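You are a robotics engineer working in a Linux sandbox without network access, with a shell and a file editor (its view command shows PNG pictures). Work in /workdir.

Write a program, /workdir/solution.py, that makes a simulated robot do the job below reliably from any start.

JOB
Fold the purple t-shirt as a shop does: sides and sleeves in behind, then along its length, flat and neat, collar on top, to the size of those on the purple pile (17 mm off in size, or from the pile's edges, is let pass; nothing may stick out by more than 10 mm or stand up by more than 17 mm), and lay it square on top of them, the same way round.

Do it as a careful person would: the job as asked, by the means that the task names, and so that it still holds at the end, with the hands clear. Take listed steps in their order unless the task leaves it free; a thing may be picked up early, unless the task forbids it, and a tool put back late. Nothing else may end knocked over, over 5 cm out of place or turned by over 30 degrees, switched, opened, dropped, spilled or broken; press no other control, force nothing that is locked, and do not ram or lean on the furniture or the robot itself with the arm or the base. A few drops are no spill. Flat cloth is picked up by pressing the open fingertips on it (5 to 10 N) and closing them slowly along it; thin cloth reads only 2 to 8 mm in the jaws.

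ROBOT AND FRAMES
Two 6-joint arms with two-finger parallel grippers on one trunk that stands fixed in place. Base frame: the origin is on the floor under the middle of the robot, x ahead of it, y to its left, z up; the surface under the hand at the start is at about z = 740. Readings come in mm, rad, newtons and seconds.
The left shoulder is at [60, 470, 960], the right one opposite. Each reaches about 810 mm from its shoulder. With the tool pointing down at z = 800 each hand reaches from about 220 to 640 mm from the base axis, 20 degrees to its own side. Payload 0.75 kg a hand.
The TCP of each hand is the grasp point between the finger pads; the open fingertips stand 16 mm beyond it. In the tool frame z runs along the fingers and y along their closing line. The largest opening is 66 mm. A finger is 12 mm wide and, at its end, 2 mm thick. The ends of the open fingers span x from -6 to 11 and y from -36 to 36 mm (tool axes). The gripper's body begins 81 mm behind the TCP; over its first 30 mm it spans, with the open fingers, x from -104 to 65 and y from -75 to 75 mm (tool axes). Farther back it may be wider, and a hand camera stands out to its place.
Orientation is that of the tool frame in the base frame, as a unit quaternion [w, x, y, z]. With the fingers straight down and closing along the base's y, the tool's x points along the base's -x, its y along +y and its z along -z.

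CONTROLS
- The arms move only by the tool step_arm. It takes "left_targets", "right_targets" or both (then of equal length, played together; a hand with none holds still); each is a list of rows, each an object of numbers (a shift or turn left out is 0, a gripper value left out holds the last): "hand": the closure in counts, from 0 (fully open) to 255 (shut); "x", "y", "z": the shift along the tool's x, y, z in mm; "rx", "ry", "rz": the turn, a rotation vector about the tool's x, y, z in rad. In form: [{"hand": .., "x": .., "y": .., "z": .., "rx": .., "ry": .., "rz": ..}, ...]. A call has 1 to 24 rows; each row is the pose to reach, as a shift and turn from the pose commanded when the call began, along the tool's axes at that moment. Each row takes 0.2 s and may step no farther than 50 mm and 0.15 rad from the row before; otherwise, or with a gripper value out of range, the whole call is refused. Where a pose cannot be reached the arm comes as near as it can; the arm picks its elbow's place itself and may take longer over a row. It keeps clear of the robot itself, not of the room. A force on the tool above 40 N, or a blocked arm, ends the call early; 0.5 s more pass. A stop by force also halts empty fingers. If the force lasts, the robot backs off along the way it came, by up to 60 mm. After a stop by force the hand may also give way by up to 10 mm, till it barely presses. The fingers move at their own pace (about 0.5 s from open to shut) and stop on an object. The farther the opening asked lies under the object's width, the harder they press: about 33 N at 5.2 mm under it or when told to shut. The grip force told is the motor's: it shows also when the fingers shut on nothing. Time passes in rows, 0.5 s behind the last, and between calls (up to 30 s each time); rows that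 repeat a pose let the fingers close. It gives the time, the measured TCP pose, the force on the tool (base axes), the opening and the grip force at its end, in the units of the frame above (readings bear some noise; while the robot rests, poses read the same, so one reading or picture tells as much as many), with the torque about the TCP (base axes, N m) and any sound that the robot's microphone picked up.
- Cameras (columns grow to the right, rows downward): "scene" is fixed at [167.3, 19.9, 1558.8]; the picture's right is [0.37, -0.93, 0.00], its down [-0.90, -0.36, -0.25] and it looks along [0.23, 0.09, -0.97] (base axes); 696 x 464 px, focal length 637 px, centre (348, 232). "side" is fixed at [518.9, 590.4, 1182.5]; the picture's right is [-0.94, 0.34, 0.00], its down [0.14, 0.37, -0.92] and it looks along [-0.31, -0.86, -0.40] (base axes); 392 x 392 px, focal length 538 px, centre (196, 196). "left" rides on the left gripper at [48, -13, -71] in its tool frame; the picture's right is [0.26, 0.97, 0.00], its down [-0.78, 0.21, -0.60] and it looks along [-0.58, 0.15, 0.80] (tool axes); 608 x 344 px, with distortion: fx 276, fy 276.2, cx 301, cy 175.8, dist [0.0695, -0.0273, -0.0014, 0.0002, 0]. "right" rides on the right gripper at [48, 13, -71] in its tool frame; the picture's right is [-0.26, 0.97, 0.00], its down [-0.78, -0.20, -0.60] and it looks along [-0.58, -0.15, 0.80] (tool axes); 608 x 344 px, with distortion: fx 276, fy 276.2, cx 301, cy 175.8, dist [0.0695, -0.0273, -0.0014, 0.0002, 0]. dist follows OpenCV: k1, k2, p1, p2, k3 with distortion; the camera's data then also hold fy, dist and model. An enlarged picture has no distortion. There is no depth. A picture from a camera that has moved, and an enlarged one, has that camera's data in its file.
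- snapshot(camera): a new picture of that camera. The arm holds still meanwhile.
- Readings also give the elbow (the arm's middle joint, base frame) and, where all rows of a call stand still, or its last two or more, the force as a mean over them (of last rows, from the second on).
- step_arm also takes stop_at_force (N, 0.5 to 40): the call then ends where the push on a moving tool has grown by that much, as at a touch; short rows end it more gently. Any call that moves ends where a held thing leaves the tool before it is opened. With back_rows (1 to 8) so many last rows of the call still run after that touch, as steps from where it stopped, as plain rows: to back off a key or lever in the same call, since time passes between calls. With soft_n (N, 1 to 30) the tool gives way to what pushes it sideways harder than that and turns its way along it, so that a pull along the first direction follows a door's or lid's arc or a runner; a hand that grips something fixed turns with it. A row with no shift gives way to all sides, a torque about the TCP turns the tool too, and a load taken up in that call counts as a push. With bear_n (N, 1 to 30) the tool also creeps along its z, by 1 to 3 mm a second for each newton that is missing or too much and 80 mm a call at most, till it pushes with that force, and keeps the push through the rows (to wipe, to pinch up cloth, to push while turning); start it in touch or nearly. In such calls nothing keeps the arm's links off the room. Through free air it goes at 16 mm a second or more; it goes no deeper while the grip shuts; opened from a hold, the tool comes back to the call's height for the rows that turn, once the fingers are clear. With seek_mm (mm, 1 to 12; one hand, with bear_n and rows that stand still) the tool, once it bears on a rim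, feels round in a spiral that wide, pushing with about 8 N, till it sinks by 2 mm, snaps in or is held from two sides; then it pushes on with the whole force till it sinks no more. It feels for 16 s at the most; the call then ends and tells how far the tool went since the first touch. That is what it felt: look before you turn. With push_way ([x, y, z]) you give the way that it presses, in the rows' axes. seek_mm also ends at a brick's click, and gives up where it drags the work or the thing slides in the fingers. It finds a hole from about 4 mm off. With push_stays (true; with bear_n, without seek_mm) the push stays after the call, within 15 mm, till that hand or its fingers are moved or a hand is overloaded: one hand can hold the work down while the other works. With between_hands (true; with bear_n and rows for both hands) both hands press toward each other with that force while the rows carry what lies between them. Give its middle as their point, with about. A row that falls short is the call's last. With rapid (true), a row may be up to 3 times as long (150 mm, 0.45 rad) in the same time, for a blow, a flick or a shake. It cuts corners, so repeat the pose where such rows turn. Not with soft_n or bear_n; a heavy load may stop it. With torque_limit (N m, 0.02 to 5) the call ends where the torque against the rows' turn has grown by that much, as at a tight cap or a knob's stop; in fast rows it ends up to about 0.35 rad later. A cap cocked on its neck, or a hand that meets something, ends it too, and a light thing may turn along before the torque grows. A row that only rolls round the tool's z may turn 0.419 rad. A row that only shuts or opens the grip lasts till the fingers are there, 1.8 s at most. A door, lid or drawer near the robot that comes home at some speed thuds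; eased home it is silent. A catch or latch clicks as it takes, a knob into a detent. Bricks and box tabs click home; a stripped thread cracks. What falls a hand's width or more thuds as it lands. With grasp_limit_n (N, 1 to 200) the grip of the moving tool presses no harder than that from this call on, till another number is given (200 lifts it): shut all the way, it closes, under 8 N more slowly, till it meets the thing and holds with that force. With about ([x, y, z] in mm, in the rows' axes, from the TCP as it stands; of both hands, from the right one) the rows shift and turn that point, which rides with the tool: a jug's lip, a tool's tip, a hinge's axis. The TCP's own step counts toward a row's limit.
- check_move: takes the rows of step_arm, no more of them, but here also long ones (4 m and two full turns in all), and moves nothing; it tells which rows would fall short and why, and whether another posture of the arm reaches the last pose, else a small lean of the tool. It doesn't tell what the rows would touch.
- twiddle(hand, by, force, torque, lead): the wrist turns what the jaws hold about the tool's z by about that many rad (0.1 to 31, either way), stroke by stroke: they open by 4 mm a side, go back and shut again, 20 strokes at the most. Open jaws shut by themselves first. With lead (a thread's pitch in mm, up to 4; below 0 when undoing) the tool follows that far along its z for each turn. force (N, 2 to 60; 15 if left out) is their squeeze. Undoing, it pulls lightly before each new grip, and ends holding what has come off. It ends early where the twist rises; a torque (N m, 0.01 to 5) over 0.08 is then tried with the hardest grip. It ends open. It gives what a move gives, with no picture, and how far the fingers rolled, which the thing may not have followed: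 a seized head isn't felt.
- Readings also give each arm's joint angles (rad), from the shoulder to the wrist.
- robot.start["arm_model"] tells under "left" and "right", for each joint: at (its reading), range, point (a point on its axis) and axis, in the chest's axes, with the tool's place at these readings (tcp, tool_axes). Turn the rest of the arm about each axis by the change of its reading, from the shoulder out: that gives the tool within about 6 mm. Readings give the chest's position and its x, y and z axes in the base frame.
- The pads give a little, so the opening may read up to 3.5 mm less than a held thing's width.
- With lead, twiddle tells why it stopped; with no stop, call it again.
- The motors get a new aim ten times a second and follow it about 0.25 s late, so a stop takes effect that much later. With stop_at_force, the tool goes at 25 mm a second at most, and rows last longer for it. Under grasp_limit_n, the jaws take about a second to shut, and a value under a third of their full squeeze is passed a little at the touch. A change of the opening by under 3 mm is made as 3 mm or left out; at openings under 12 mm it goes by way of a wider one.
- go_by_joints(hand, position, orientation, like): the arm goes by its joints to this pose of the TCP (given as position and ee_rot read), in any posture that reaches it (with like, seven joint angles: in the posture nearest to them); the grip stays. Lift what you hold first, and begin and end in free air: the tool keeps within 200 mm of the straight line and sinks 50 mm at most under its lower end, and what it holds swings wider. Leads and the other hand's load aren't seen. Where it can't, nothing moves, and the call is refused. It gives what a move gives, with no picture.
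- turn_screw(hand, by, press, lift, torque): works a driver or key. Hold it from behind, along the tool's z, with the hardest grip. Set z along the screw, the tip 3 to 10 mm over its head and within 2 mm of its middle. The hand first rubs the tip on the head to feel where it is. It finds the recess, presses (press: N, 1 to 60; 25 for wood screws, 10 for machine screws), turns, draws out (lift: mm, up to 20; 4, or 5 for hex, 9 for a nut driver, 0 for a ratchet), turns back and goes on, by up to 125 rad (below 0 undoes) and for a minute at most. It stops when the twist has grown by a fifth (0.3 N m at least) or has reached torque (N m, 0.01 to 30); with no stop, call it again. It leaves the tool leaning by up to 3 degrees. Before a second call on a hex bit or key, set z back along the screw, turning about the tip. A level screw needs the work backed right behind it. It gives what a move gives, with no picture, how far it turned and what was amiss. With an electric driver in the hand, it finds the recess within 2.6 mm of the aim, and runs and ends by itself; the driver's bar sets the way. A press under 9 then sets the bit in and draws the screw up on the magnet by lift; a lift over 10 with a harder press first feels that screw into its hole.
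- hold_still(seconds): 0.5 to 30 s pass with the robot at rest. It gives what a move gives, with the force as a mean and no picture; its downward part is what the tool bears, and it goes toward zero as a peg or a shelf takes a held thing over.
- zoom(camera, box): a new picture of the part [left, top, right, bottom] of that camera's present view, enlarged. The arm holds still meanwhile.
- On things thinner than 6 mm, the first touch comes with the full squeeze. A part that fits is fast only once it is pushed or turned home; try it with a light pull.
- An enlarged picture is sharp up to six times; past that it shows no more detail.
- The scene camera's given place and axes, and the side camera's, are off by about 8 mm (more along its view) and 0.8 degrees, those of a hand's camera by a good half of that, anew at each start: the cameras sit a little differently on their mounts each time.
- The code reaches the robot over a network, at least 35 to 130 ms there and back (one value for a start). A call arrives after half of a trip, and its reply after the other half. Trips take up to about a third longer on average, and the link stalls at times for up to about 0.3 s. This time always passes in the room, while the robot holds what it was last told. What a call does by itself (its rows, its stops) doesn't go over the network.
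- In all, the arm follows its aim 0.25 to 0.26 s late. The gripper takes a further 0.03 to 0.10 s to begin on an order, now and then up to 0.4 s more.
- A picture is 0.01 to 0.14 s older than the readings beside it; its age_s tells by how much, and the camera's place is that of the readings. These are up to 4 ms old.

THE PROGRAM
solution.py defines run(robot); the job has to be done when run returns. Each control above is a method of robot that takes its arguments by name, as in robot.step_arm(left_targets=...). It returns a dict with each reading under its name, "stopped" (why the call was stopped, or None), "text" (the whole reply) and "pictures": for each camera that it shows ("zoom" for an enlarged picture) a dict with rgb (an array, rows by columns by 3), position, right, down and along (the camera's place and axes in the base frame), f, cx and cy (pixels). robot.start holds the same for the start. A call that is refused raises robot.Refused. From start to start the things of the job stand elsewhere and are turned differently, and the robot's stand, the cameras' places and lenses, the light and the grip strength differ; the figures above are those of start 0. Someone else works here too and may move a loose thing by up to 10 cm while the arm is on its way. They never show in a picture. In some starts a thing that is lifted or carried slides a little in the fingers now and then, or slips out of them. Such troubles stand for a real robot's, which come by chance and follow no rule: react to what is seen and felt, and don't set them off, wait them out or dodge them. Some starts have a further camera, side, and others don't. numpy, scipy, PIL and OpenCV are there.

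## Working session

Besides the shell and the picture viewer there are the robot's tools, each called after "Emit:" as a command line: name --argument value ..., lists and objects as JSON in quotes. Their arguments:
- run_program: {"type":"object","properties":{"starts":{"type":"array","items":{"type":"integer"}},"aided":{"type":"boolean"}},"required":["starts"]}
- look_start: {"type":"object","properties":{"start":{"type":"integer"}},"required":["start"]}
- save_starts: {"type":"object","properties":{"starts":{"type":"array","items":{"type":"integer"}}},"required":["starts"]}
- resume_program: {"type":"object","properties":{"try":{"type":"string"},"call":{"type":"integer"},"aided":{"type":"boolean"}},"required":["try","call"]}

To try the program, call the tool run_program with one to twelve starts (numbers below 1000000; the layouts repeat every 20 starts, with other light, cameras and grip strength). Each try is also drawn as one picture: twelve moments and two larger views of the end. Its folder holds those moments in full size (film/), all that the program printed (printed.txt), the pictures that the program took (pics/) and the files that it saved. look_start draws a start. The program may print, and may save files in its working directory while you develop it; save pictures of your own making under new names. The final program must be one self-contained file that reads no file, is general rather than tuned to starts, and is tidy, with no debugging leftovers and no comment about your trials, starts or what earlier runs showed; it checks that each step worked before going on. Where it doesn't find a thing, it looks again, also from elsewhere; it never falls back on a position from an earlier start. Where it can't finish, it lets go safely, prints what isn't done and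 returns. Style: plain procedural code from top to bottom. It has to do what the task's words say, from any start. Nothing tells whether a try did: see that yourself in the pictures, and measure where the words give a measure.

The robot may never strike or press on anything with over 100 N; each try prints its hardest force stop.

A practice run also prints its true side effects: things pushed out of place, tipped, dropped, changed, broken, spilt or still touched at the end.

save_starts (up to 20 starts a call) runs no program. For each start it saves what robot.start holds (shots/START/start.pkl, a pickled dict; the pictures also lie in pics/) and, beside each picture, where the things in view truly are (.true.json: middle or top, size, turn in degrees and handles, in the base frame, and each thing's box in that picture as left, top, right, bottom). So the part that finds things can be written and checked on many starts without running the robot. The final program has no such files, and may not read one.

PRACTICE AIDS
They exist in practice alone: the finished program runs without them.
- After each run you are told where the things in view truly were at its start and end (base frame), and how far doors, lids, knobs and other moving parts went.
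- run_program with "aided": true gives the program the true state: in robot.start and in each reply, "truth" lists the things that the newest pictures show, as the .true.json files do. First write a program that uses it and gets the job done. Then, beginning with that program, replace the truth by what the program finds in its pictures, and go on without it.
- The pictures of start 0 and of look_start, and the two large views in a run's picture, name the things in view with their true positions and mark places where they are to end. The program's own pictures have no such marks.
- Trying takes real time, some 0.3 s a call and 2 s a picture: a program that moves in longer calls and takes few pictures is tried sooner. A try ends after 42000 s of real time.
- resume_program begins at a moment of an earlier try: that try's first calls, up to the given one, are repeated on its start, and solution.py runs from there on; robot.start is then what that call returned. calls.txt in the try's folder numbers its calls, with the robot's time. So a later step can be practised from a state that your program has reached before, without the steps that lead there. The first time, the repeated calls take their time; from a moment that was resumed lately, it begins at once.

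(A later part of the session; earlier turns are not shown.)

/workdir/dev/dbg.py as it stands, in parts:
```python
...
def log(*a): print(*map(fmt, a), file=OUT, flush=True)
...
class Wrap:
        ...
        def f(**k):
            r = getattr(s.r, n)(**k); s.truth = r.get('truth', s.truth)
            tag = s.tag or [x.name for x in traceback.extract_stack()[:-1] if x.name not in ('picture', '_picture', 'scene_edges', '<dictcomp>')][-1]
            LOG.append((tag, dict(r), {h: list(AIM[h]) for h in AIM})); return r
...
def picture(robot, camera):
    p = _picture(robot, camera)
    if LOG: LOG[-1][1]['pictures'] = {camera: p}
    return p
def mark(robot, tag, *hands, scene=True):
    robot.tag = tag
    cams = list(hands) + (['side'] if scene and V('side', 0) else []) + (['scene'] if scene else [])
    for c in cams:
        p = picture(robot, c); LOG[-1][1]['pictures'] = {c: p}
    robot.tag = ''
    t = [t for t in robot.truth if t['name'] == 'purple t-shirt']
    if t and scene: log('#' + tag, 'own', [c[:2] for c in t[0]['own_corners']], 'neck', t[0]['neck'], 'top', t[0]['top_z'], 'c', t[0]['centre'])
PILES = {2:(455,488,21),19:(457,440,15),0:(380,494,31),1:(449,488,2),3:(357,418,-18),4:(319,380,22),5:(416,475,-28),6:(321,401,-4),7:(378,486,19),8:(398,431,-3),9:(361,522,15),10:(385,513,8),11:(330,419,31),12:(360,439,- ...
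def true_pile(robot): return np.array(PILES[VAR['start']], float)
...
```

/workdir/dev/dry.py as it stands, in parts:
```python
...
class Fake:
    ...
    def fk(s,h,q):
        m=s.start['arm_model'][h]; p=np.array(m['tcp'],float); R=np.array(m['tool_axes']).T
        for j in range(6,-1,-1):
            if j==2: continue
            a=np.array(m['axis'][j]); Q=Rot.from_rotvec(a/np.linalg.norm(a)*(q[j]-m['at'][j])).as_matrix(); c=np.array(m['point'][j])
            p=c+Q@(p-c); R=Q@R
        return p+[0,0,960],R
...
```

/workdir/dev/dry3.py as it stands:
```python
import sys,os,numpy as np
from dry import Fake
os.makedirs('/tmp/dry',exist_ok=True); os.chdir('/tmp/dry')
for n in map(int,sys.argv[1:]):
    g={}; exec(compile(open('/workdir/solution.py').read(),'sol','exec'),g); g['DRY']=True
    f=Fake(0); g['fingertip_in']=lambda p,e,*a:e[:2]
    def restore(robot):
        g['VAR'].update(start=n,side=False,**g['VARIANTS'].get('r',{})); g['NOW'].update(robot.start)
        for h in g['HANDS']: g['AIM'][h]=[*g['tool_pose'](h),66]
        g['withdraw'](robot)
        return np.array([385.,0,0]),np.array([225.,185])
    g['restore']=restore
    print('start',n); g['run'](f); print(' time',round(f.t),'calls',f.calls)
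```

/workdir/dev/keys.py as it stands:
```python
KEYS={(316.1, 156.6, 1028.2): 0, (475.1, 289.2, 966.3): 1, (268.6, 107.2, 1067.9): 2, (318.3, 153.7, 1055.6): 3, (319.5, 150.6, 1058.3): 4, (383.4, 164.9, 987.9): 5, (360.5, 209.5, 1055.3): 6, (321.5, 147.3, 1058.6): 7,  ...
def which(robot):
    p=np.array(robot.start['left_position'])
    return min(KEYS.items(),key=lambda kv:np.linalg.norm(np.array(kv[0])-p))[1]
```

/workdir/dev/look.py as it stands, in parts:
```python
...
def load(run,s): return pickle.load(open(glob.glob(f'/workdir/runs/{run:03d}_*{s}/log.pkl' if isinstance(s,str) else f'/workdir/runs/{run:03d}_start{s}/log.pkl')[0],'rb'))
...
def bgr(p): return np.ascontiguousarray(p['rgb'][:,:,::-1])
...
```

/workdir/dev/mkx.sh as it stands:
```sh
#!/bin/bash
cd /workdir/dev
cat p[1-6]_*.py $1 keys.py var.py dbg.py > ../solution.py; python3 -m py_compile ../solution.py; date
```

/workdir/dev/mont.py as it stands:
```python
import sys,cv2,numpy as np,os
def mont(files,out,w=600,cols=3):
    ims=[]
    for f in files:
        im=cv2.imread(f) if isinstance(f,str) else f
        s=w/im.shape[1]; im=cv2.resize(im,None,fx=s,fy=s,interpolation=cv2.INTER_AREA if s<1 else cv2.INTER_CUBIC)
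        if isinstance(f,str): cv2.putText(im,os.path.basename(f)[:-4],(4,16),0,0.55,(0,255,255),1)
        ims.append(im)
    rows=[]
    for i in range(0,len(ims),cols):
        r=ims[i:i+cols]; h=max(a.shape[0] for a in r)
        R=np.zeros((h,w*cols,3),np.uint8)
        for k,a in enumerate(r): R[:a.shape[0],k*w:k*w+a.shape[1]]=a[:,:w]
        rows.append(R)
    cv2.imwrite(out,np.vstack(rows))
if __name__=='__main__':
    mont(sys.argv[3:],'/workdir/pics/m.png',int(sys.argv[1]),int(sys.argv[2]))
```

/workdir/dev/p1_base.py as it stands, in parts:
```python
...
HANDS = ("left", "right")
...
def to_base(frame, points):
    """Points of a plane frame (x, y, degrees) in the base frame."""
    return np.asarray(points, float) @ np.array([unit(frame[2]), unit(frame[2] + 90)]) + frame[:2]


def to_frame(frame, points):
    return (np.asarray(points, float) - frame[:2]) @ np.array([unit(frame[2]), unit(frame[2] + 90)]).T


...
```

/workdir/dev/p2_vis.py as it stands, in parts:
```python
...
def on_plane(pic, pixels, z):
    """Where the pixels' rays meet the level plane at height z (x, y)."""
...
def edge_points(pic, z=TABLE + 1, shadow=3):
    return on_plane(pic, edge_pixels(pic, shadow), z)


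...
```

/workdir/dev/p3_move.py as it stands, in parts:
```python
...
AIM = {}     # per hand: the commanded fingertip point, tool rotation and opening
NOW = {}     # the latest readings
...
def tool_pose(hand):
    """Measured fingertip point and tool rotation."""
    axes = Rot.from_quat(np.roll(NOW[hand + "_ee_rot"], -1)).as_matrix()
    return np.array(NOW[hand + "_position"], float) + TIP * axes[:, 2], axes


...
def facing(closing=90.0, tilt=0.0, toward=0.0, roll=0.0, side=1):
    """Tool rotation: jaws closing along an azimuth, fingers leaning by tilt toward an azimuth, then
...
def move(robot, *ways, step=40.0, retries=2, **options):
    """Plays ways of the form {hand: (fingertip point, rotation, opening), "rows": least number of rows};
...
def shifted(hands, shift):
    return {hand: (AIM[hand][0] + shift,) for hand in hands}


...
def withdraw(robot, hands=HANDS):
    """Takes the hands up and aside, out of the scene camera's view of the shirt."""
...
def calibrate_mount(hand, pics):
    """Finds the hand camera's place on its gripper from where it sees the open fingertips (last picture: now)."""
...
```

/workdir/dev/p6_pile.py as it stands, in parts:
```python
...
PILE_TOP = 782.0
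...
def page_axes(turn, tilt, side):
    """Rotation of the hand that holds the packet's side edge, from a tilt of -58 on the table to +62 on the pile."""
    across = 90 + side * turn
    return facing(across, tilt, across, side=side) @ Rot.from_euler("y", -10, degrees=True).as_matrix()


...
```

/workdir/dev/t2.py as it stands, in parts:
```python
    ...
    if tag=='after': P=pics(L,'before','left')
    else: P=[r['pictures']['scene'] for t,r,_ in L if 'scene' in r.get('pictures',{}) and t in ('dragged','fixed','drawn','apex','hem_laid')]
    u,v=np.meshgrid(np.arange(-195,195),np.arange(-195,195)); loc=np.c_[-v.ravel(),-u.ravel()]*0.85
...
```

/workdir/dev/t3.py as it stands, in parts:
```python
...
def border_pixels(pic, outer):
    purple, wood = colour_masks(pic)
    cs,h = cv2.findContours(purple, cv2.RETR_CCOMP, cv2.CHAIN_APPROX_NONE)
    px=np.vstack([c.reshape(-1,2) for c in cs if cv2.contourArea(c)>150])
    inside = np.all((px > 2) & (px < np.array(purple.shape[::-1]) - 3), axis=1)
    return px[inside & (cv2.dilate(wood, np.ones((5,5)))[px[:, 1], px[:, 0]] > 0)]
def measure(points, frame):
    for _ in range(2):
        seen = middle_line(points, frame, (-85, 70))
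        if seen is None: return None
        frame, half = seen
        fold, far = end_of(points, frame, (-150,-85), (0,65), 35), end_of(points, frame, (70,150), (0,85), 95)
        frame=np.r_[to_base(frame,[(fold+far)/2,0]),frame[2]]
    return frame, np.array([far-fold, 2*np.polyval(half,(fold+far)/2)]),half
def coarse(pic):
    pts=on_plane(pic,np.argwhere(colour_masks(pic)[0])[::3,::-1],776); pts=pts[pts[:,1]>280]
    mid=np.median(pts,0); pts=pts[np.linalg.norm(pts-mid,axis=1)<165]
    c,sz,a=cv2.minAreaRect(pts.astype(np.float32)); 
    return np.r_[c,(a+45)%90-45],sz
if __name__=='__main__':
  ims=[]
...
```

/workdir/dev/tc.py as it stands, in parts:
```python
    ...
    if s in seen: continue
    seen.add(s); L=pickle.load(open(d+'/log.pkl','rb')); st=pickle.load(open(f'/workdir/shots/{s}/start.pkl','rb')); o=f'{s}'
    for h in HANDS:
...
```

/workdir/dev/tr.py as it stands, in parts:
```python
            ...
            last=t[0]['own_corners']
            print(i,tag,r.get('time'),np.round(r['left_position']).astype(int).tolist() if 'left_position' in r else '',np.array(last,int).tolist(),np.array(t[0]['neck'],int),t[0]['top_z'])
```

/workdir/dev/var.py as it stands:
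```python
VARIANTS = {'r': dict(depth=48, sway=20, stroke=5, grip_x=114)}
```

```bash
cd /workdir/dev; cat > t4.py <<'EOF'
from t3 import *
import sys
np.set_printoptions(suppress=True,linewidth=200,precision=1)
def joint_lines(m,q):
    T=np.eye(3); o=np.zeros(3); out=[]
    for j in (0,1,3,4,5,6):
        a=T@(np.array(m['axis'][j])/np.linalg.norm(m['axis'][j])); c=T@np.array(m['point'][j])+o
        out.append((a,c+[0,0,960]))
        Q=Rot.from_rotvec(a*(q[j]-m['at'][j])).as_matrix(); T=Q@T; o=c+Q@(o-c)
    return np.array(out)
def views(s,run=24):
    L=load(run,s); out=[]; last=None
    for t,r,c in L:
        if 'left_joint angles' in r: last=r
        if t in('search','top','lay') and 'left' in r.get('pictures',{}):
            p=r['pictures']['left']; p['q']=last['left_joint angles']; R=Rot.from_quat(np.roll(last['left_ee_rot'],-1)).as_matrix(); p['tip']=np.array(last['left_position'])+16*R[:,2]; p['tag']=t; p['R']=R; out.append(p)
    return out
def moved(p,w,t):
    R=Rot.from_rotvec(w).as_matrix(); return {**p,'place':p['tip']+t+R@(p['place']-p['tip']),'axes':R@p['axes']}
def template():
    p=views(14)[0]; f,_=coarse(p); f,size,half=measure(edge_points(p,774),f)
    return to_frame(f,on_plane(p,border_pixels(p,0),775))*1.01
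if __name__=='__main__':
  T=template(); T=T[np.abs(T).max(1)<120]; T=T[(T[:,0]>-72)|(T[:,0]<-103)|(np.abs(T[:,1])>72)]; tree=cKDTree(T)
  for s in map(int,sys.argv[1].split(',')):
    V=views(s); c=np.array(PILES[s],float)+[-1,1,0]; m=pickle.load(open(f'/workdir/shots/{s}/start.pkl','rb'))['arm_model']['left']
    for p in V:
        px=border_pixels(p,0); loc=to_frame(c,on_plane(p,px,775))
        ok=(np.abs(loc).max(1)<(160 if p['tag']!='lay' else 260))&((loc[:,1]>-62)|(p['tag']!='lay'))&((loc[:,0]>-62)|(loc[:,0]<-100)|(np.abs(loc[:,1])>72))
        px=px[ok]; p['px']=px[::max(1,len(px)//120)]; p['J']=joint_lines(m,p['q'])
    def corr(p,e):
        a,cc=p['J'][:,0],p['J'][:,1]; r=np.radians(e[:6])
        return r@a+p['R']@np.radians(e[6:9]), r@np.cross(a,p['tip']-cc)
    def res(e,VV):
        return np.r_[np.concatenate([tree.query(to_frame(c,on_plane(moved(p,*corr(p,e)),p['px'],775)))[0] for p in VV]),e/np.r_[[1]*3,[2.5]*3,[.4]*3]]
    e=np.zeros(9)
    for VV,fs in ((V[:3],20),(V[:3],3),(V,8),(V,2)): e=least_squares(res,e,args=(VV,),loss='cauchy',f_scale=fs,diff_step=None,x_scale=1).x
    print(s,'offsets',e)
    for p in V:
        w,t=corr(p,e); f=lambda x:np.r_[tree.query(to_frame(c,on_plane(moved(p,w+np.radians(x[:3]),t+x[3:]),p['px'],775)))[0],x/[1,1,1,4,4,4]]
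        x=least_squares(f,np.zeros(6),loss='cauchy',f_scale=2).x
        print('  ',p['tag'].ljust(6),len(p['px']),'model',np.degrees(w),t,'extra',x,'med',np.median(f(0*x)).round(1),np.median(f(x)).round(1))
EOF
python3 t4.py 2,7,14,6
```

```text
2 offsets [-15.9 -33.1  59.4  16.9 -72.1 181.9 -15.8  28.9 193.4]
   search 134 model [ -7.9 -16.4   1.5] [ -12.1   13.6 -166.5] extra [-1.4  1.8 -0.3  4.6  3.9  1. ] med 2.5 2.4
   top    129 model [  1.1 -23.2  -2.6] [ -16.1   39.1 -120.6] extra [ 1.8 -0.7 -0.9 -1.8 -2.5  1.1] med 8.0 7.2
   top    143 model [  1.3 -22.8   0.7] [ -32.6   36.9 -106.5] extra [ 13.2  -7.8   7.   12.5   2.1 -21.5] med 16.2 7.2
   lay    174 model [-37.5  23.7   0.4] [ -14.1  133.  -129.7] extra [  0.1  -0.2 -13.3  -0.6  -3.3 -16.2] med 5.3 0.6
   lay    137 model [-39.8  25.4   5.6] [ -24.9  134.4 -131.2] extra [ -0.1 -20.9  -0.3  -3.3  35.9 -46.5] med 6.7 0.0
   lay    123 model [-33.3  22.6  -6. ] [  45.7  133.8 -106.2] extra [  0.4   0.3 -15.    6.   -6.7  -4.5] med 1.5 0.7
   lay    124 model [-41.4  24.7   6.4] [ -39.6  123.2 -123.8] extra [ -0.1  -0.2  -0.1  -2.1  21.7 -15.6] med 7.3 0.5
   lay    211 model [-43.2  24.9   8.9] [ -58.2  112.7 -119.4] extra [-0.  -0.  -0.  -0.2  0.4 -0.6] med 0.2 0.0
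   lay    218 model [-40.1  24.5   5.4] [ -27.   126.3 -123.5] extra [ -0.4  -0.2  -0.   -1.8   7.1 -22.3] med 1.2 0.5
7 offsets [ 1.8 -1.1  1.2 -2.8 -1.9  1.1 -0.3  0.9 -0. ]
   search 130 model [ 3.4 -1.  -0.8] [ 0.5  1.1 -2.3] extra [ 0.1  0.6 -0.7  3.  -0.5  3.5] med 1.1 0.8
   top    130 model [ 3.7 -0.9 -1.6] [ 0.5  1.4 -1.8] extra [-1.3  0.6 -1.3  1.9  5.9  4.7] med 1.7 0.9
   top    137 model [ 3.6 -0.9 -2.1] [ 0.4  1.6 -1.5] extra [-1.6  0.3 -0.9  0.3  6.3  4.3] med 1.7 0.8
   lay    186 model [ 0.6 -2.3 -3.3] [ 6.9 -6.1  3.8] extra [  2.2  -1.6   0.6   0.5  10.9 -13.6] med 1.8 0.9
   lay    143 model [ 0.3 -2.4 -3.2] [ 6.2 -5.4  2.9] extra [ 0.6 -2.3 -1.1 -6.   8.  -7. ] med 1.6 1.3
   lay    138 model [ 0.9 -2.3 -3.2] [ 7.2 -7.8  5.3] extra [ 0.9 -1.6 -0.6 -7.3 11.3 -6. ] med 2.8 0.8
   lay    195 model [ 0.3 -2.1 -3.4] [ 7.7 -6.9  3.5] extra [ 0.  -3.2 -1.2 -2.7 12.5 -5.1] med 2.2 1.3
   lay    180 model [ 0.1 -1.9 -3.5] [ 8.1 -7.3  3.1] extra [ -0.2  -1.5  -7.7 -10.5   3.7  -2. ] med 1.9 1.2
   lay    211 model [ 0.4 -2.2 -3.4] [ 7.4 -6.7  3.5] extra [ 1.  -2.6 -1.4 -0.5 16.2 -9.5] med 2.3 1.4
14 offsets [-0.6 -0.3  0.5  1.3 -0.6  2.2  0.4 -0.3 -0.1]
   search 143 model [-0.8 -0.7  3. ] [-0.1 -1.5 -1. ] extra [ 0.8  0.6 -0.5  2.3 -3.8  4.5] med 1.0 0.0
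   top    127 model [-0.7 -0.7  3.1] [-0.  -0.5 -0.7] extra [-0.5  0.7 -1.   1.5  2.1  4. ] med 1.4 0.8
   top    132 model [-0.7 -0.7  3.3] [-0.1 -0.7 -0.6] extra [-0.8  0.3 -1.  -0.1  3.   3.5] med 1.6 0.8
   lay    204 model [-1.4 -1.9  1.7] [-2.6  2.9 -3.5] extra [  2.7  -1.1   2.1   8.9  15.9 -18.4] med 1.8 1.0
   lay    122 model [-1.4 -1.8  1.8] [-2.7  2.7 -3.3] extra [-0.6 -0.8 -1.  -6.1  0.2  2.2] med 1.5 0.9
   lay    169 model [-1.5 -1.9  1.5] [-1.7  3.2 -3.5] extra [  2.5  -4.    0.9  -4.8  10.7 -11.9] med 1.7 0.8
   lay    149 model [-1.4 -1.9  1.8] [-3.2  2.9 -3.2] extra [ -0.6  -3.4  -7.2 -13.2  -0.7   1. ] med 3.7 1.6
   lay    199 model [-1.4 -1.9  2. ] [-3.5  2.8 -3.1] extra [-1.8 -1.8 -2.1 -4.  -6.2  4.6] med 6.3 1.6
   lay    140 model [-1.4 -1.9  1.8] [-3.   2.9 -3.3] extra [-0.5 -2.4 -1.1 -4.9  6.5 -0.8] med 4.0 1.5
6 offsets [-0.6  0.6 -0.8  0.1  1.5  0.   1.1 -0.3  0. ]
   search 142 model [-1.   0.9  0.9] [-1.1  2.7  2.4] extra [-0.1  1.6 -0.9  8.9 -0.5 -0.4] med 1.1 1.0
   top    132 model [-0.9  1.2  0.9] [-0.1  2.4  2.8] extra [ 0.5  0.2 -0.7  0.2 -1.8  0.8] med 1.0 0.9
   top    125 model [-0.9  1.2  0.9] [0.  2.3 2.4] extra [ 0.1  0.1 -0.8  0.2  0.1  1.8] med 1.1 0.8
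   lay    216 model [ 0.1 -0.   0.9] [1.1 2.2 2.7] extra [  1.6  -2.3   1.    7.8   9.7 -15.5] med 1.6 1.0
   lay    140 model [ 0.1 -0.1  0.8] [1.4 1.6 2.7] extra [-1.3 -0.9 -1.6 -8.8  4.3  3. ] med 2.0 1.0
   lay    154 model [0. 0. 1.] [1.1 3.  2.3] extra [  0.9  -5.9   1.   -4.8   8.  -11.4] med 1.5 0.8
   lay    182 model [ 0.1 -0.1  0.8] [1.5 2.4 2.5] extra [ 1.5 -1.1 -9.  -7.7 10.1 -7.3] med 2.2 2.1
   lay    184 model [ 0.1 -0.1  0.7] [1.7 2.5 2.4] extra [-1.2 -2.2 -6.  -5.4  7.2 -2.1] med 5.5 1.8
   lay    138 model [ 0.1 -0.1  0.8] [1.4 2.3 2.5] extra [-0.9 -2.3 -1.2 -0.7  7.8 -4.1] med 2.2 1.4
```

```bash
cd /workdir/dev; cat > x3.py <<'EOF'
def sight(pile, toward, tilt, height):
    axes = facing(toward - 90 - 15, tilt, toward)
    along = axes @ np.array([-0.58, 0.15, 0.8]); down = axes @ np.array([-0.78, 0.21, -0.6])
    ray = along - 0.12 * down
    off = ray[:2] / -ray[2] * height
    off *= min(1, 75 / np.linalg.norm(off))
    return np.r_[pile[:2] - off, PILE_TOP + height] - axes @ [48, -13, -87], axes

def run(robot):
    NOW.update(robot.start)
    for hand in HANDS:
        AIM[hand] = [*tool_pose(hand), 66]
    pics = [robot.start["pictures"]["left"]]
    withdraw(robot); pics.append(picture(robot, "left"))
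    move(robot, {"left": ([340, 455, 1060], facing(90, 22, 180))}); pics.append(picture(robot, "left"))
    calibrate_mount("left", pics)
    mark(robot, "search", "left", scene=False)
    pile = true_pile(robot)
    for a, tilt, h in ((180, 25, 320), (180, 40, 260), (225, 36, 300), (260, 36, 290), (260, 52, 290), (180, 12, 290), (135, 36, 300), (90, 30, 290), (90, 45, 270), (90, 58, 290), (90, 58, 230)):
        try:
            move(robot, {"left": sight(pile, a + pile[2] * (a == 90), tilt, h)}); mark(robot, "top", "left", scene=False)
        except Failed as e: log("fail", a, tilt, h)
    axes = page_axes(pile[2], 62, 1)
    move(robot, {"left": ([*to_base(pile, [0, -45]), 900], axes, 0)})
    for local, z, opening in (([-60, -80], 860, 0), ([0, -45], 805, 0)):
        move(robot, {"left": ([*to_base(pile, local), z], axes, opening)}, {"rows": 1}); mark(robot, "lay", "left", scene=z == 805)
    move(robot, shifted(["left"], [0, 0, 60]))
EOF
./mkx.sh x3.py; sed -i 's/g\[.restore.\]=restore/g["restore"]=restore; g["which"]=lambda r:n; g["calibrate_mount"]=lambda *a:None/' dry3.py; CL=3 python3 dry3.py 2 6 14 17 4 5
```

```text
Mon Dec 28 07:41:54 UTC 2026
start 2
  call 4 run left to [483. 490. 943.] err 5 jmargin 0.00 wrist 582 q6 2.02 clear 218
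  call 5 run left to [469. 504. 982.] err 4 jmargin 0.00 wrist 580 q6 2.03 clear 225
 time 26 calls 17
start 6
 time 27 calls 17
start 14
  call 4 run left to [489. 508. 943.] err 8 jmargin 0.00 wrist 589 q6 2.04 clear 218
  call 5 run left to [475. 522. 982.] err 8 jmargin 0.00 wrist 587 q6 2.07 clear 225
 time 26 calls 17
start 17
 time 27 calls 17
start 4
 time 26 calls 17
start 5
 time 28 calls 17
```

```bash
cd /workdir/dev; sed -i 's/(180, 40, 260), (225, 36, 300)/(180, 30, 260), (225, 30, 300)/' x3.py; ./mkx.sh x3.py
```

```text
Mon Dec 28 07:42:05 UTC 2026
```

Emit:
run_program --starts '[2,4,6,7,16,3]' --aided true

```text
start 2: the program ran to its end; ended at 28 s after 34 calls; force stops 0; side effects: none; picture: runs/025_start2/film.png
truly, at the start (base frame, mm): purple t-shirt middle [431.0, 20.0, 742.0], its own corners (two of the hem, then the upper outer ends) [[200.0, -147.0, 742.0], [200.0, 186.0, 742.0], [546.0, 272.0, 743.0], [546.0, -232.0, 743.0]], the middle of its top edge [634.0, 20.0, 742.0], 100% lying open
truly, at the end (base frame, mm): purple t-shirt middle [431.0, 20.0, 742.0], its own corners (two of the hem, then the upper outer ends) [[200.0, -147.0, 742.0], [200.0, 186.0, 742.0], [546.0, 272.0, 743.0], [546.0, -232.0, 743.0]], the middle of its top edge [634.0, 20.0, 742.0], 100% lying open; folded purple t-shirt middle [455.0, 488.0, 771.0], turned -69.0 degrees; folded purple t-shirt middle [468.0, 486.0, 750.0], turned -71.0 degrees; confetti tube middle [570.0, -474.0, 845.0], turned -95.0 degrees

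start 4: the program ran to its end; ended at 30 s after 34 calls; force stops 0; side effects: none; picture: runs/025_start4/film.png
truly, at the start (base frame, mm): purple t-shirt middle [431.0, 20.0, 742.0], its own corners (two of the hem, then the upper outer ends) [[200.0, -147.0, 742.0], [200.0, 186.0, 742.0], [546.0, 272.0, 743.0], [546.0, -232.0, 743.0]], the middle of its top edge [634.0, 20.0, 742.0], 100% lying open; confetti tube middle [570.0, -474.0, 845.0], turned -95.0 degrees; folded purple t-shirt middle [319.0, 380.0, 771.0], turned -68.0 degrees; folded purple t-shirt middle [332.0, 377.0, 750.0], turned -70.0 degrees; bubble tub middle [568.0, -467.0, 1172.0], turned -89.0 degrees; confetti tube middle [575.0, -557.0, 845.0], turned -88.0 degrees
truly, at the end (base frame, mm): purple t-shirt middle [431.0, 20.0, 742.0], its own corners (two of the hem, then the upper outer ends) [[200.0, -147.0, 742.0], [200.0, 186.0, 742.0], [546.0, 272.0, 743.0], [546.0, -232.0, 743.0]], the middle of its top edge [634.0, 20.0, 742.0], 100% lying open; folded purple t-shirt middle [319.0, 380.0, 771.0], turned -68.0 degrees; folded purple t-shirt middle [332.0, 377.0, 750.0], turned -70.0 degrees; confetti tube middle [570.0, -474.0, 845.0], turned -95.0 degrees; bubble tub middle [568.0, -467.0, 1172.0], turned -89.0 degrees; confetti tube middle [575.0, -557.0, 845.0], turned -88.0 degrees

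start 6: the program ran to its end; ended at 30 s after 35 calls; force stops 0; side effects: none; picture: runs/025_start6/film.png
truly, at the start (base frame, mm): purple t-shirt middle [431.0, 20.0, 742.0], its own corners (two of the hem, then the upper outer ends) [[200.0, -147.0, 742.0], [200.0, 186.0, 742.0], [546.0, 272.0, 743.0], [546.0, -232.0, 743.0]], the middle of its top edge [634.0, 20.0, 742.0], 100% lying open; folded purple t-shirt middle [321.0, 401.0, 771.0], turned -94.0 degrees; folded purple t-shirt middle [331.0, 388.0, 750.0], turned -97.0 degrees; confetti tube middle [570.0, -474.0, 845.0], turned -95.0 degrees
truly, at the end (base frame, mm): purple t-shirt middle [431.0, 20.0, 742.0], its own corners (two of the hem, then the upper outer ends) [[200.0, -147.0, 742.0], [200.0, 186.0, 742.0], [546.0, 272.0, 743.0], [546.0, -232.0, 743.0]], the middle of its top edge [634.0, 20.0, 742.0], 100% lying open; folded purple t-shirt middle [321.0, 401.0, 771.0], turned -94.0 degrees; folded purple t-shirt middle [331.0, 388.0, 750.0], turned -97.0 degrees; confetti tube middle [570.0, -474.0, 845.0], turned -95.0 degrees; confetti tube middle [575.0, -557.0, 845.0], turned -88.0 degrees

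start 7: the program ran to its end; ended at 28 s after 35 calls; force stops 0; side effects: none; picture: runs/025_start7/film.png
truly, at the start (base frame, mm): purple t-shirt middle [431.0, 20.0, 742.0], its own corners (two of the hem, then the upper outer ends) [[200.0, -147.0, 742.0], [200.0, 186.0, 742.0], [546.0, 272.0, 743.0], [546.0, -232.0, 743.0]], the middle of its top edge [634.0, 20.0, 742.0], 100% lying open; confetti tube middle [570.0, -474.0, 845.0], turned -95.0 degrees; folded purple t-shirt middle [378.0, 486.0, 771.0], turned -71.0 degrees
truly, at the end (base frame, mm): purple t-shirt middle [431.0, 20.0, 742.0], its own corners (two of the hem, then the upper outer ends) [[200.0, -147.0, 742.0], [200.0, 186.0, 742.0], [546.0, 272.0, 743.0], [546.0, -232.0, 743.0]], the middle of its top edge [634.0, 20.0, 742.0], 100% lying open; folded purple t-shirt middle [378.0, 486.0, 771.0], turned -71.0 degrees; folded purple t-shirt middle [391.0, 485.0, 750.0], turned -73.0 degrees; confetti tube middle [570.0, -474.0, 845.0], turned -95.0 degrees

start 16: the program ran to its end; ended at 30 s after 35 calls; force stops 0; side effects: none; picture: runs/025_start16/film.png
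truly, at the start (base frame, mm): purple t-shirt middle [431.0, 20.0, 742.0], its own corners (two of the hem, then the upper outer ends) [[200.0, -147.0, 742.0], [200.0, 186.0, 742.0], [546.0, 272.0, 743.0], [546.0, -232.0, 743.0]], the middle of its top edge [634.0, 20.0, 742.0], 100% lying open; folded purple t-shirt middle [376.0, 406.0, 771.0], turned -72.0 degrees; folded purple t-shirt middle [389.0, 406.0, 750.0], turned -75.0 degrees
truly, at the end (base frame, mm): purple t-shirt middle [431.0, 20.0, 742.0], its own corners (two of the hem, then the upper outer ends) [[200.0, -147.0, 742.0], [200.0, 186.0, 742.0], [546.0, 272.0, 743.0], [546.0, -232.0, 743.0]], the middle of its top edge [634.0, 20.0, 742.0], 100% lying open; folded purple t-shirt middle [376.0, 406.0, 771.0], turned -72.0 degrees; folded purple t-shirt middle [389.0, 406.0, 750.0], turned -75.0 degrees; confetti tube middle [570.0, -474.0, 845.0], turned -95.0 degrees; confetti tube middle [575.0, -557.0, 845.0], turned -88.0 degrees

start 3: the program ran to its end; ended at 29 s after 34 calls; force stops 0; side effects: none; picture: runs/025_start3/film.png
truly, at the start (base frame, mm): purple t-shirt middle [431.0, 20.0, 742.0], its own corners (two of the hem, then the upper outer ends) [[200.0, -147.0, 742.0], [200.0, 186.0, 742.0], [546.0, 272.0, 743.0], [546.0, -232.0, 743.0]], the middle of its top edge [634.0, 20.0, 742.0], 100% lying open; folded purple t-shirt middle [357.0, 418.0, 771.0], turned -108.0 degrees; confetti tube middle [570.0, -474.0, 845.0], turned -95.0 degrees; folded purple t-shirt middle [363.0, 409.0, 750.0], turned -111.0 degrees
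truly, at the end (base frame, mm): purple t-shirt middle [431.0, 20.0, 742.0], its own corners (two of the hem, then the upper outer ends) [[200.0, -147.0, 742.0], [200.0, 186.0, 742.0], [546.0, 272.0, 743.0], [546.0, -232.0, 743.0]], the middle of its top edge [634.0, 20.0, 742.0], 100% lying open; folded purple t-shirt middle [357.0, 418.0, 771.0], turned -108.0 degrees; folded purple t-shirt middle [363.0, 409.0, 750.0], turned -111.0 degrees; confetti tube middle [570.0, -474.0, 845.0], turned -95.0 degrees; confetti tube middle [575.0, -557.0, 845.0], turned -88.0 degrees
```

```bash
cd /workdir/dev; cat > t2.py <<'EOF'
from look import *
L=load(25,7)
mont([bgr(p) for p in pics(L,'search','left')+pics(L,'top','left')],'../pics/m.png',390,4)
EOF
python3 t2.py; grep -h fail ../runs/025*/out.txt
```

```text
(no output)
```

View /workdir/pics/m.png

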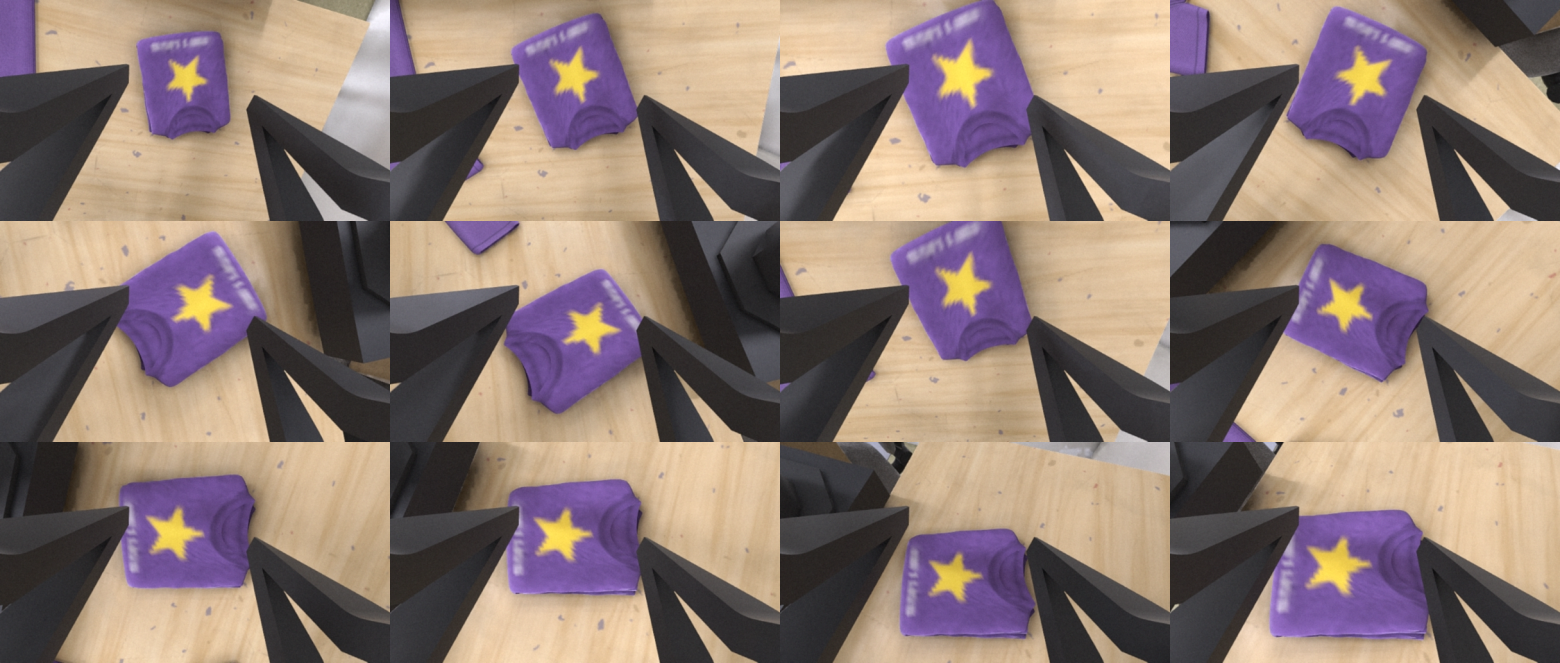

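```bash
cd /workdir/dev; cat > t5.py <<'EOF'
from t4 import *
T=template()/1.01*1.012; T=T[np.abs(T).max(1)<120]; T=T[(T[:,0]>-72)|(T[:,0]<-103)|(np.abs(T[:,1])>72)]; tree=cKDTree(T)
def dist(q,c): return tree.query(to_frame(c,on_plane(q,q['px'],775)))[0]*300/(q['place'][2]-775)
for s in map(int,sys.argv[1].split(',')):
    A=views(s,25); V=[p for p in A if p['tag']!='lay']; c=np.array(PILES[s],float)+[-1,1,0]; m=pickle.load(open(f'/workdir/shots/{s}/start.pkl','rb'))['arm_model']['left']
    for p in A: p['J']=joint_lines(m,p['q'])
    for p in V:
        f,_=coarse(p); mm=measure(edge_points(p,774),np.r_[f[:2],c[2]]); f=mm[0]; p['f0']=f; p['size']=mm[1]
        px=border_pixels(p,0); loc=to_frame(f,on_plane(p,px,775))
        ok=(np.abs(loc).max(1)<125)&((loc[:,0]>-66)|(loc[:,0]<-100)|(np.abs(loc[:,1])>72))
        px=px[ok]; p['px']=px[::max(1,len(px)//200)]
        w0=np.r_[(c[1]-f[1])/300,-(c[0]-f[0])/300,np.radians(c[2]-f[2])]
        g=lambda x:np.r_[dist(moved(p,np.radians(x[:3]),x[3:]),c),x/[3,3,3,12,12,8]]
        x=np.r_[np.degrees(w0),0,0,0]
        for fs in (6,2): x=least_squares(g,x,loss='soft_l1',f_scale=fs).x
        p['x']=x; p['med']=np.median(g(x))
    def corr(p,e):
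        a,cc=p['J'][:,0],p['J'][:,1]; r=np.radians(e[:6])
        return r@a+p['R']@np.radians(e[6:9]), r@np.cross(a,p['tip']-cc)
    def res(e,VV): return np.r_[np.concatenate([dist(moved(p,*corr(p,e)),c) for p in VV]),3*e/np.r_[[1]*3,[2.5]*3,[.4]*3]]
    e=least_squares(lambda e:np.r_[np.concatenate([np.degrees(corr(p,e)[0])-p['x'][:3] for p in V]),np.concatenate([(corr(p,e)[1]-p['x'][3:])/5 for p in V]),e/np.r_[[1]*3,[2.5]*3,[.4]*3]],np.zeros(9)).x
    e=least_squares(res,e,args=(V,),loss='soft_l1',f_scale=2).x
    print(s,'offsets',e)
    for p in A:
        w,t=corr(p,e)
        if p['tag']=='lay': print('   lay model',np.degrees(w),t); continue
        print('  ',np.degrees(np.array(p['q'])[[4,5,6]]).round(),'pile',p['f0']-c,p['size'].round(),'pnp',p['x'],p['med'].round(1),'model',np.degrees(w),t,np.median(dist(moved(p,w,t),c)).round(1))
EOF
python3 t5.py 2,7,4,3
```

```text
2 offsets [ 1.4 -0.3 -0.2 -4.7 -0.1  0.1 -0.4  0.1  0. ]
   [  2. 111.   2.] pile [ -9.9 -33.5   1.7] [209. 173.] pnp [ 5.1 -0.6 -1.6  2.9  8.5  7.9] 0.6 model [ 5.  -0.7 -1.5] [0.9 9.4 1.8] 1.8
   [ -0. 111. -18.] pile [ -2.7 -28.4   2.1] [215. 176.] pnp [ 4.6  0.9 -2.   6.6  9.1  5.2] 0.8 model [ 5.1 -0.5 -1.8] [0.8 7.2 2.9] 1.0
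   [ -0. 109. -17.] pile [ -1.9 -23.4   2.9] [217. 177.] pnp [ 4.2  0.7 -2.7  4.6  8.8  2.3] 1.0 model [ 5.  -0.5 -2.4] [1.3 6.9 2.9] 1.4
   [ 18. 108.  19.] pile [  5.1 -23.9   2.5] [220. 179.] pnp [ 5.2  1.5 -1.9  0.8  4.3 -2.5] 1.0 model [ 4.9  0.6 -2.2] [-2.2  5.9 -2.1] 1.2
   [31. 96. 41.] pile [ 11.7 -21.2   3.3] [224. 183.] pnp [ 4.7  1.  -2.8 -6.9  3.2 -4.4] 1.2 model [ 4.5  1.4 -2.8] [-5.4  3.9 -5.6] 1.2
   [ 41. 107.  37.] pile [ 17.7 -21.1   2.9] [228. 188.] pnp [ 4.6  3.2 -2.9 -2.5  0.4 -7.7] 1.2 model [ 4.3  1.8 -3. ] [-6.3  0.4 -7.9] 1.7
   [  1.  90. -18.] pile [ -2.7 -26.6   3.6] [213. 177.] pnp [ 5.4  0.1 -2.9  2.4  7.3  6.4] 0.9 model [ 5.  -0.4 -2.4] [1.  8.9 2.8] 1.1
   [-21. 114. -54.] pile [-10.4 -25.1   2. ] [211. 172.] pnp [ 6.6 -0.3 -2.2 10.2 -2.2  6.6] 0.9 model [ 4.7 -1.7 -2.1] [4.2 4.5 8.6] 1.0
   [-24.  94. -71.] pile [-13.6 -23.    3.6] [211. 171.] pnp [ 4.9 -0.9 -3.2 10.7  3.8 10.8] 1.0 model [ 4.5 -1.9 -2.7] [ 6.5  5.3 10. ] 1.2
   [-33. 105. -65.] pile [-17.7 -21.2   1.5] [204. 170.] pnp [ 4.3 -1.5 -2.3 11.9  2.9  7.6] 1.1 model [ 4.1 -2.5 -2.9] [ 7.8  2.1 11.7] 1.5
   [-43. 114. -67.] pile [-17.6 -20.8   1.9] [208. 171.] pnp [ 3.5 -1.2 -2.6 13.   3.2 10.3] 1.2 model [ 4.1 -2.5 -3. ] [ 7.7 -0.2 13.2] 1.4
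   [-41. 108. -61.] pile [-18.3 -17.7   2.1] [202. 170.] pnp [ 4.4 -2.7 -3.1  9.1  0.1  7.5] 1.3 model [ 3.9 -2.4 -3.6] [ 9.7 -0.2 12.6] 2.1
   lay model [ 3.1 -2.5 -4.1] [12.6 -3.1 11.2]
   lay model [ 3.2 -2.  -4.4] [14.4 -3.7 11.6]
7 offsets [ 0.7  0.5 -0.9 -2.6  0.4 -0.8 -0.4 -0.4  0.1]
   [  2. 111.   2.] pile [ -6.9 -18.3   1.5] [213. 175.] pnp [ 3.4  0.4 -1.3  7.7  0.8  3. ] 0.7 model [ 2.7 -0.5 -1.7] [2.4 6.  1.4] 1.0
   [ -0. 105. -18.] pile [ -3.1 -16.7   2.7] [216. 176.] pnp [ 2.2  0.4 -2.4  5.2  7.4  3.5] 0.9 model [ 2.5 -0.4 -2. ] [2.3 6.3 1.4] 1.1
   [ -1. 100. -18.] pile [ -3.2 -14.3   3.6] [216. 176.] pnp [ 1.6 -0.6 -2.9  1.5  8.5  2.7] 1.1 model [ 2.3 -0.4 -2.5] [2.5 6.3 1. ] 1.5
   [ 16. 102.  16.] pile [  1.1 -15.7   2.8] [218. 178.] pnp [ 2.2 -0.  -2.3 -1.   7.4 -0.4] 1.1 model [ 2.6  0.1 -2.4] [-0.2  6.  -1.5] 1.2
   [29. 93. 34.] pile [  5.7 -15.    3.3] [220. 180.] pnp [ 3.   0.6 -2.8 -1.9  3.5 -1. ] 1.3 model [ 2.6  0.6 -2.7] [-2.5  4.6 -3.3] 1.3
   [ 38. 103.  29.] pile [  9.1 -15.5   3.4] [224. 183.] pnp [ 2.6  1.  -3.2 -2.2  3.7 -3.7] 1.3 model [ 2.4  0.5 -2.8] [-3.5  3.1 -4.5] 2.0
   [  0.  87. -19.] pile [ -3.1 -15.4   3.4] [214. 176.] pnp [ 2.8 -0.5 -2.6  0.3  6.3  4.4] 0.8 model [ 2.6 -0.3 -2.3] [2.3 7.  1.7] 1.3
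   [-19. 105. -48.] pile [ -6.8 -12.9   2.3] [215. 175.] pnp [ 2.5 -0.1 -2.4  6.7  2.1  2.7] 1.0 model [ 2.  -0.7 -2.1] [5.  4.3 3.9] 1.1
   [-24.  89. -68.] pile [ -7.9 -12.1   3.2] [214. 173.] pnp [ 1.  -0.2 -2.5  8.   8.7  6. ] 1.2 model [ 1.9 -0.6 -2.3] [6.2 4.3 5.2] 1.4
   [-31.  98. -58.] pile [-11.2  -9.5   2. ] [209. 176.] pnp [ 1.7 -0.3 -2.5  9.3  2.2  2.2] 1.2 model [ 1.7 -0.8 -2.4] [7.4 2.  5.5] 1.6
   [-39. 108. -58.] pile [-10.5  -8.    1.9] [213. 176.] pnp [ 1.2  0.8 -1.8 13.9  2.1  2. ] 1.2 model [ 1.6 -0.7 -2.2] [7.4 0.6 6.3] 1.7
   [-38. 101. -53.] pile [-10.5  -7.4   2. ] [209. 176.] pnp [ 0.7 -1.1 -2.   7.2  4.3  4.7] 1.5 model [ 1.4 -0.6 -2.6] [8.5 0.5 5.6] 2.0
   lay model [ 1.9 -0.7 -3.2] [ 9.7 -2.   4.1]
   lay model [ 1.9 -0.3 -3.4] [10.6 -1.8  3.8]Traceback (most recent call last):
  File "/workdir/dev/t5.py", line 8, in <module>
    f,_=coarse(p); mm=measure(edge_points(p,774),np.r_[f[:2],c[2]]); f=mm[0]; p['f0']=f; p['size']=mm[1]
                                                                       ~~^^^
TypeError: 'NoneType' object is not subscriptable
```

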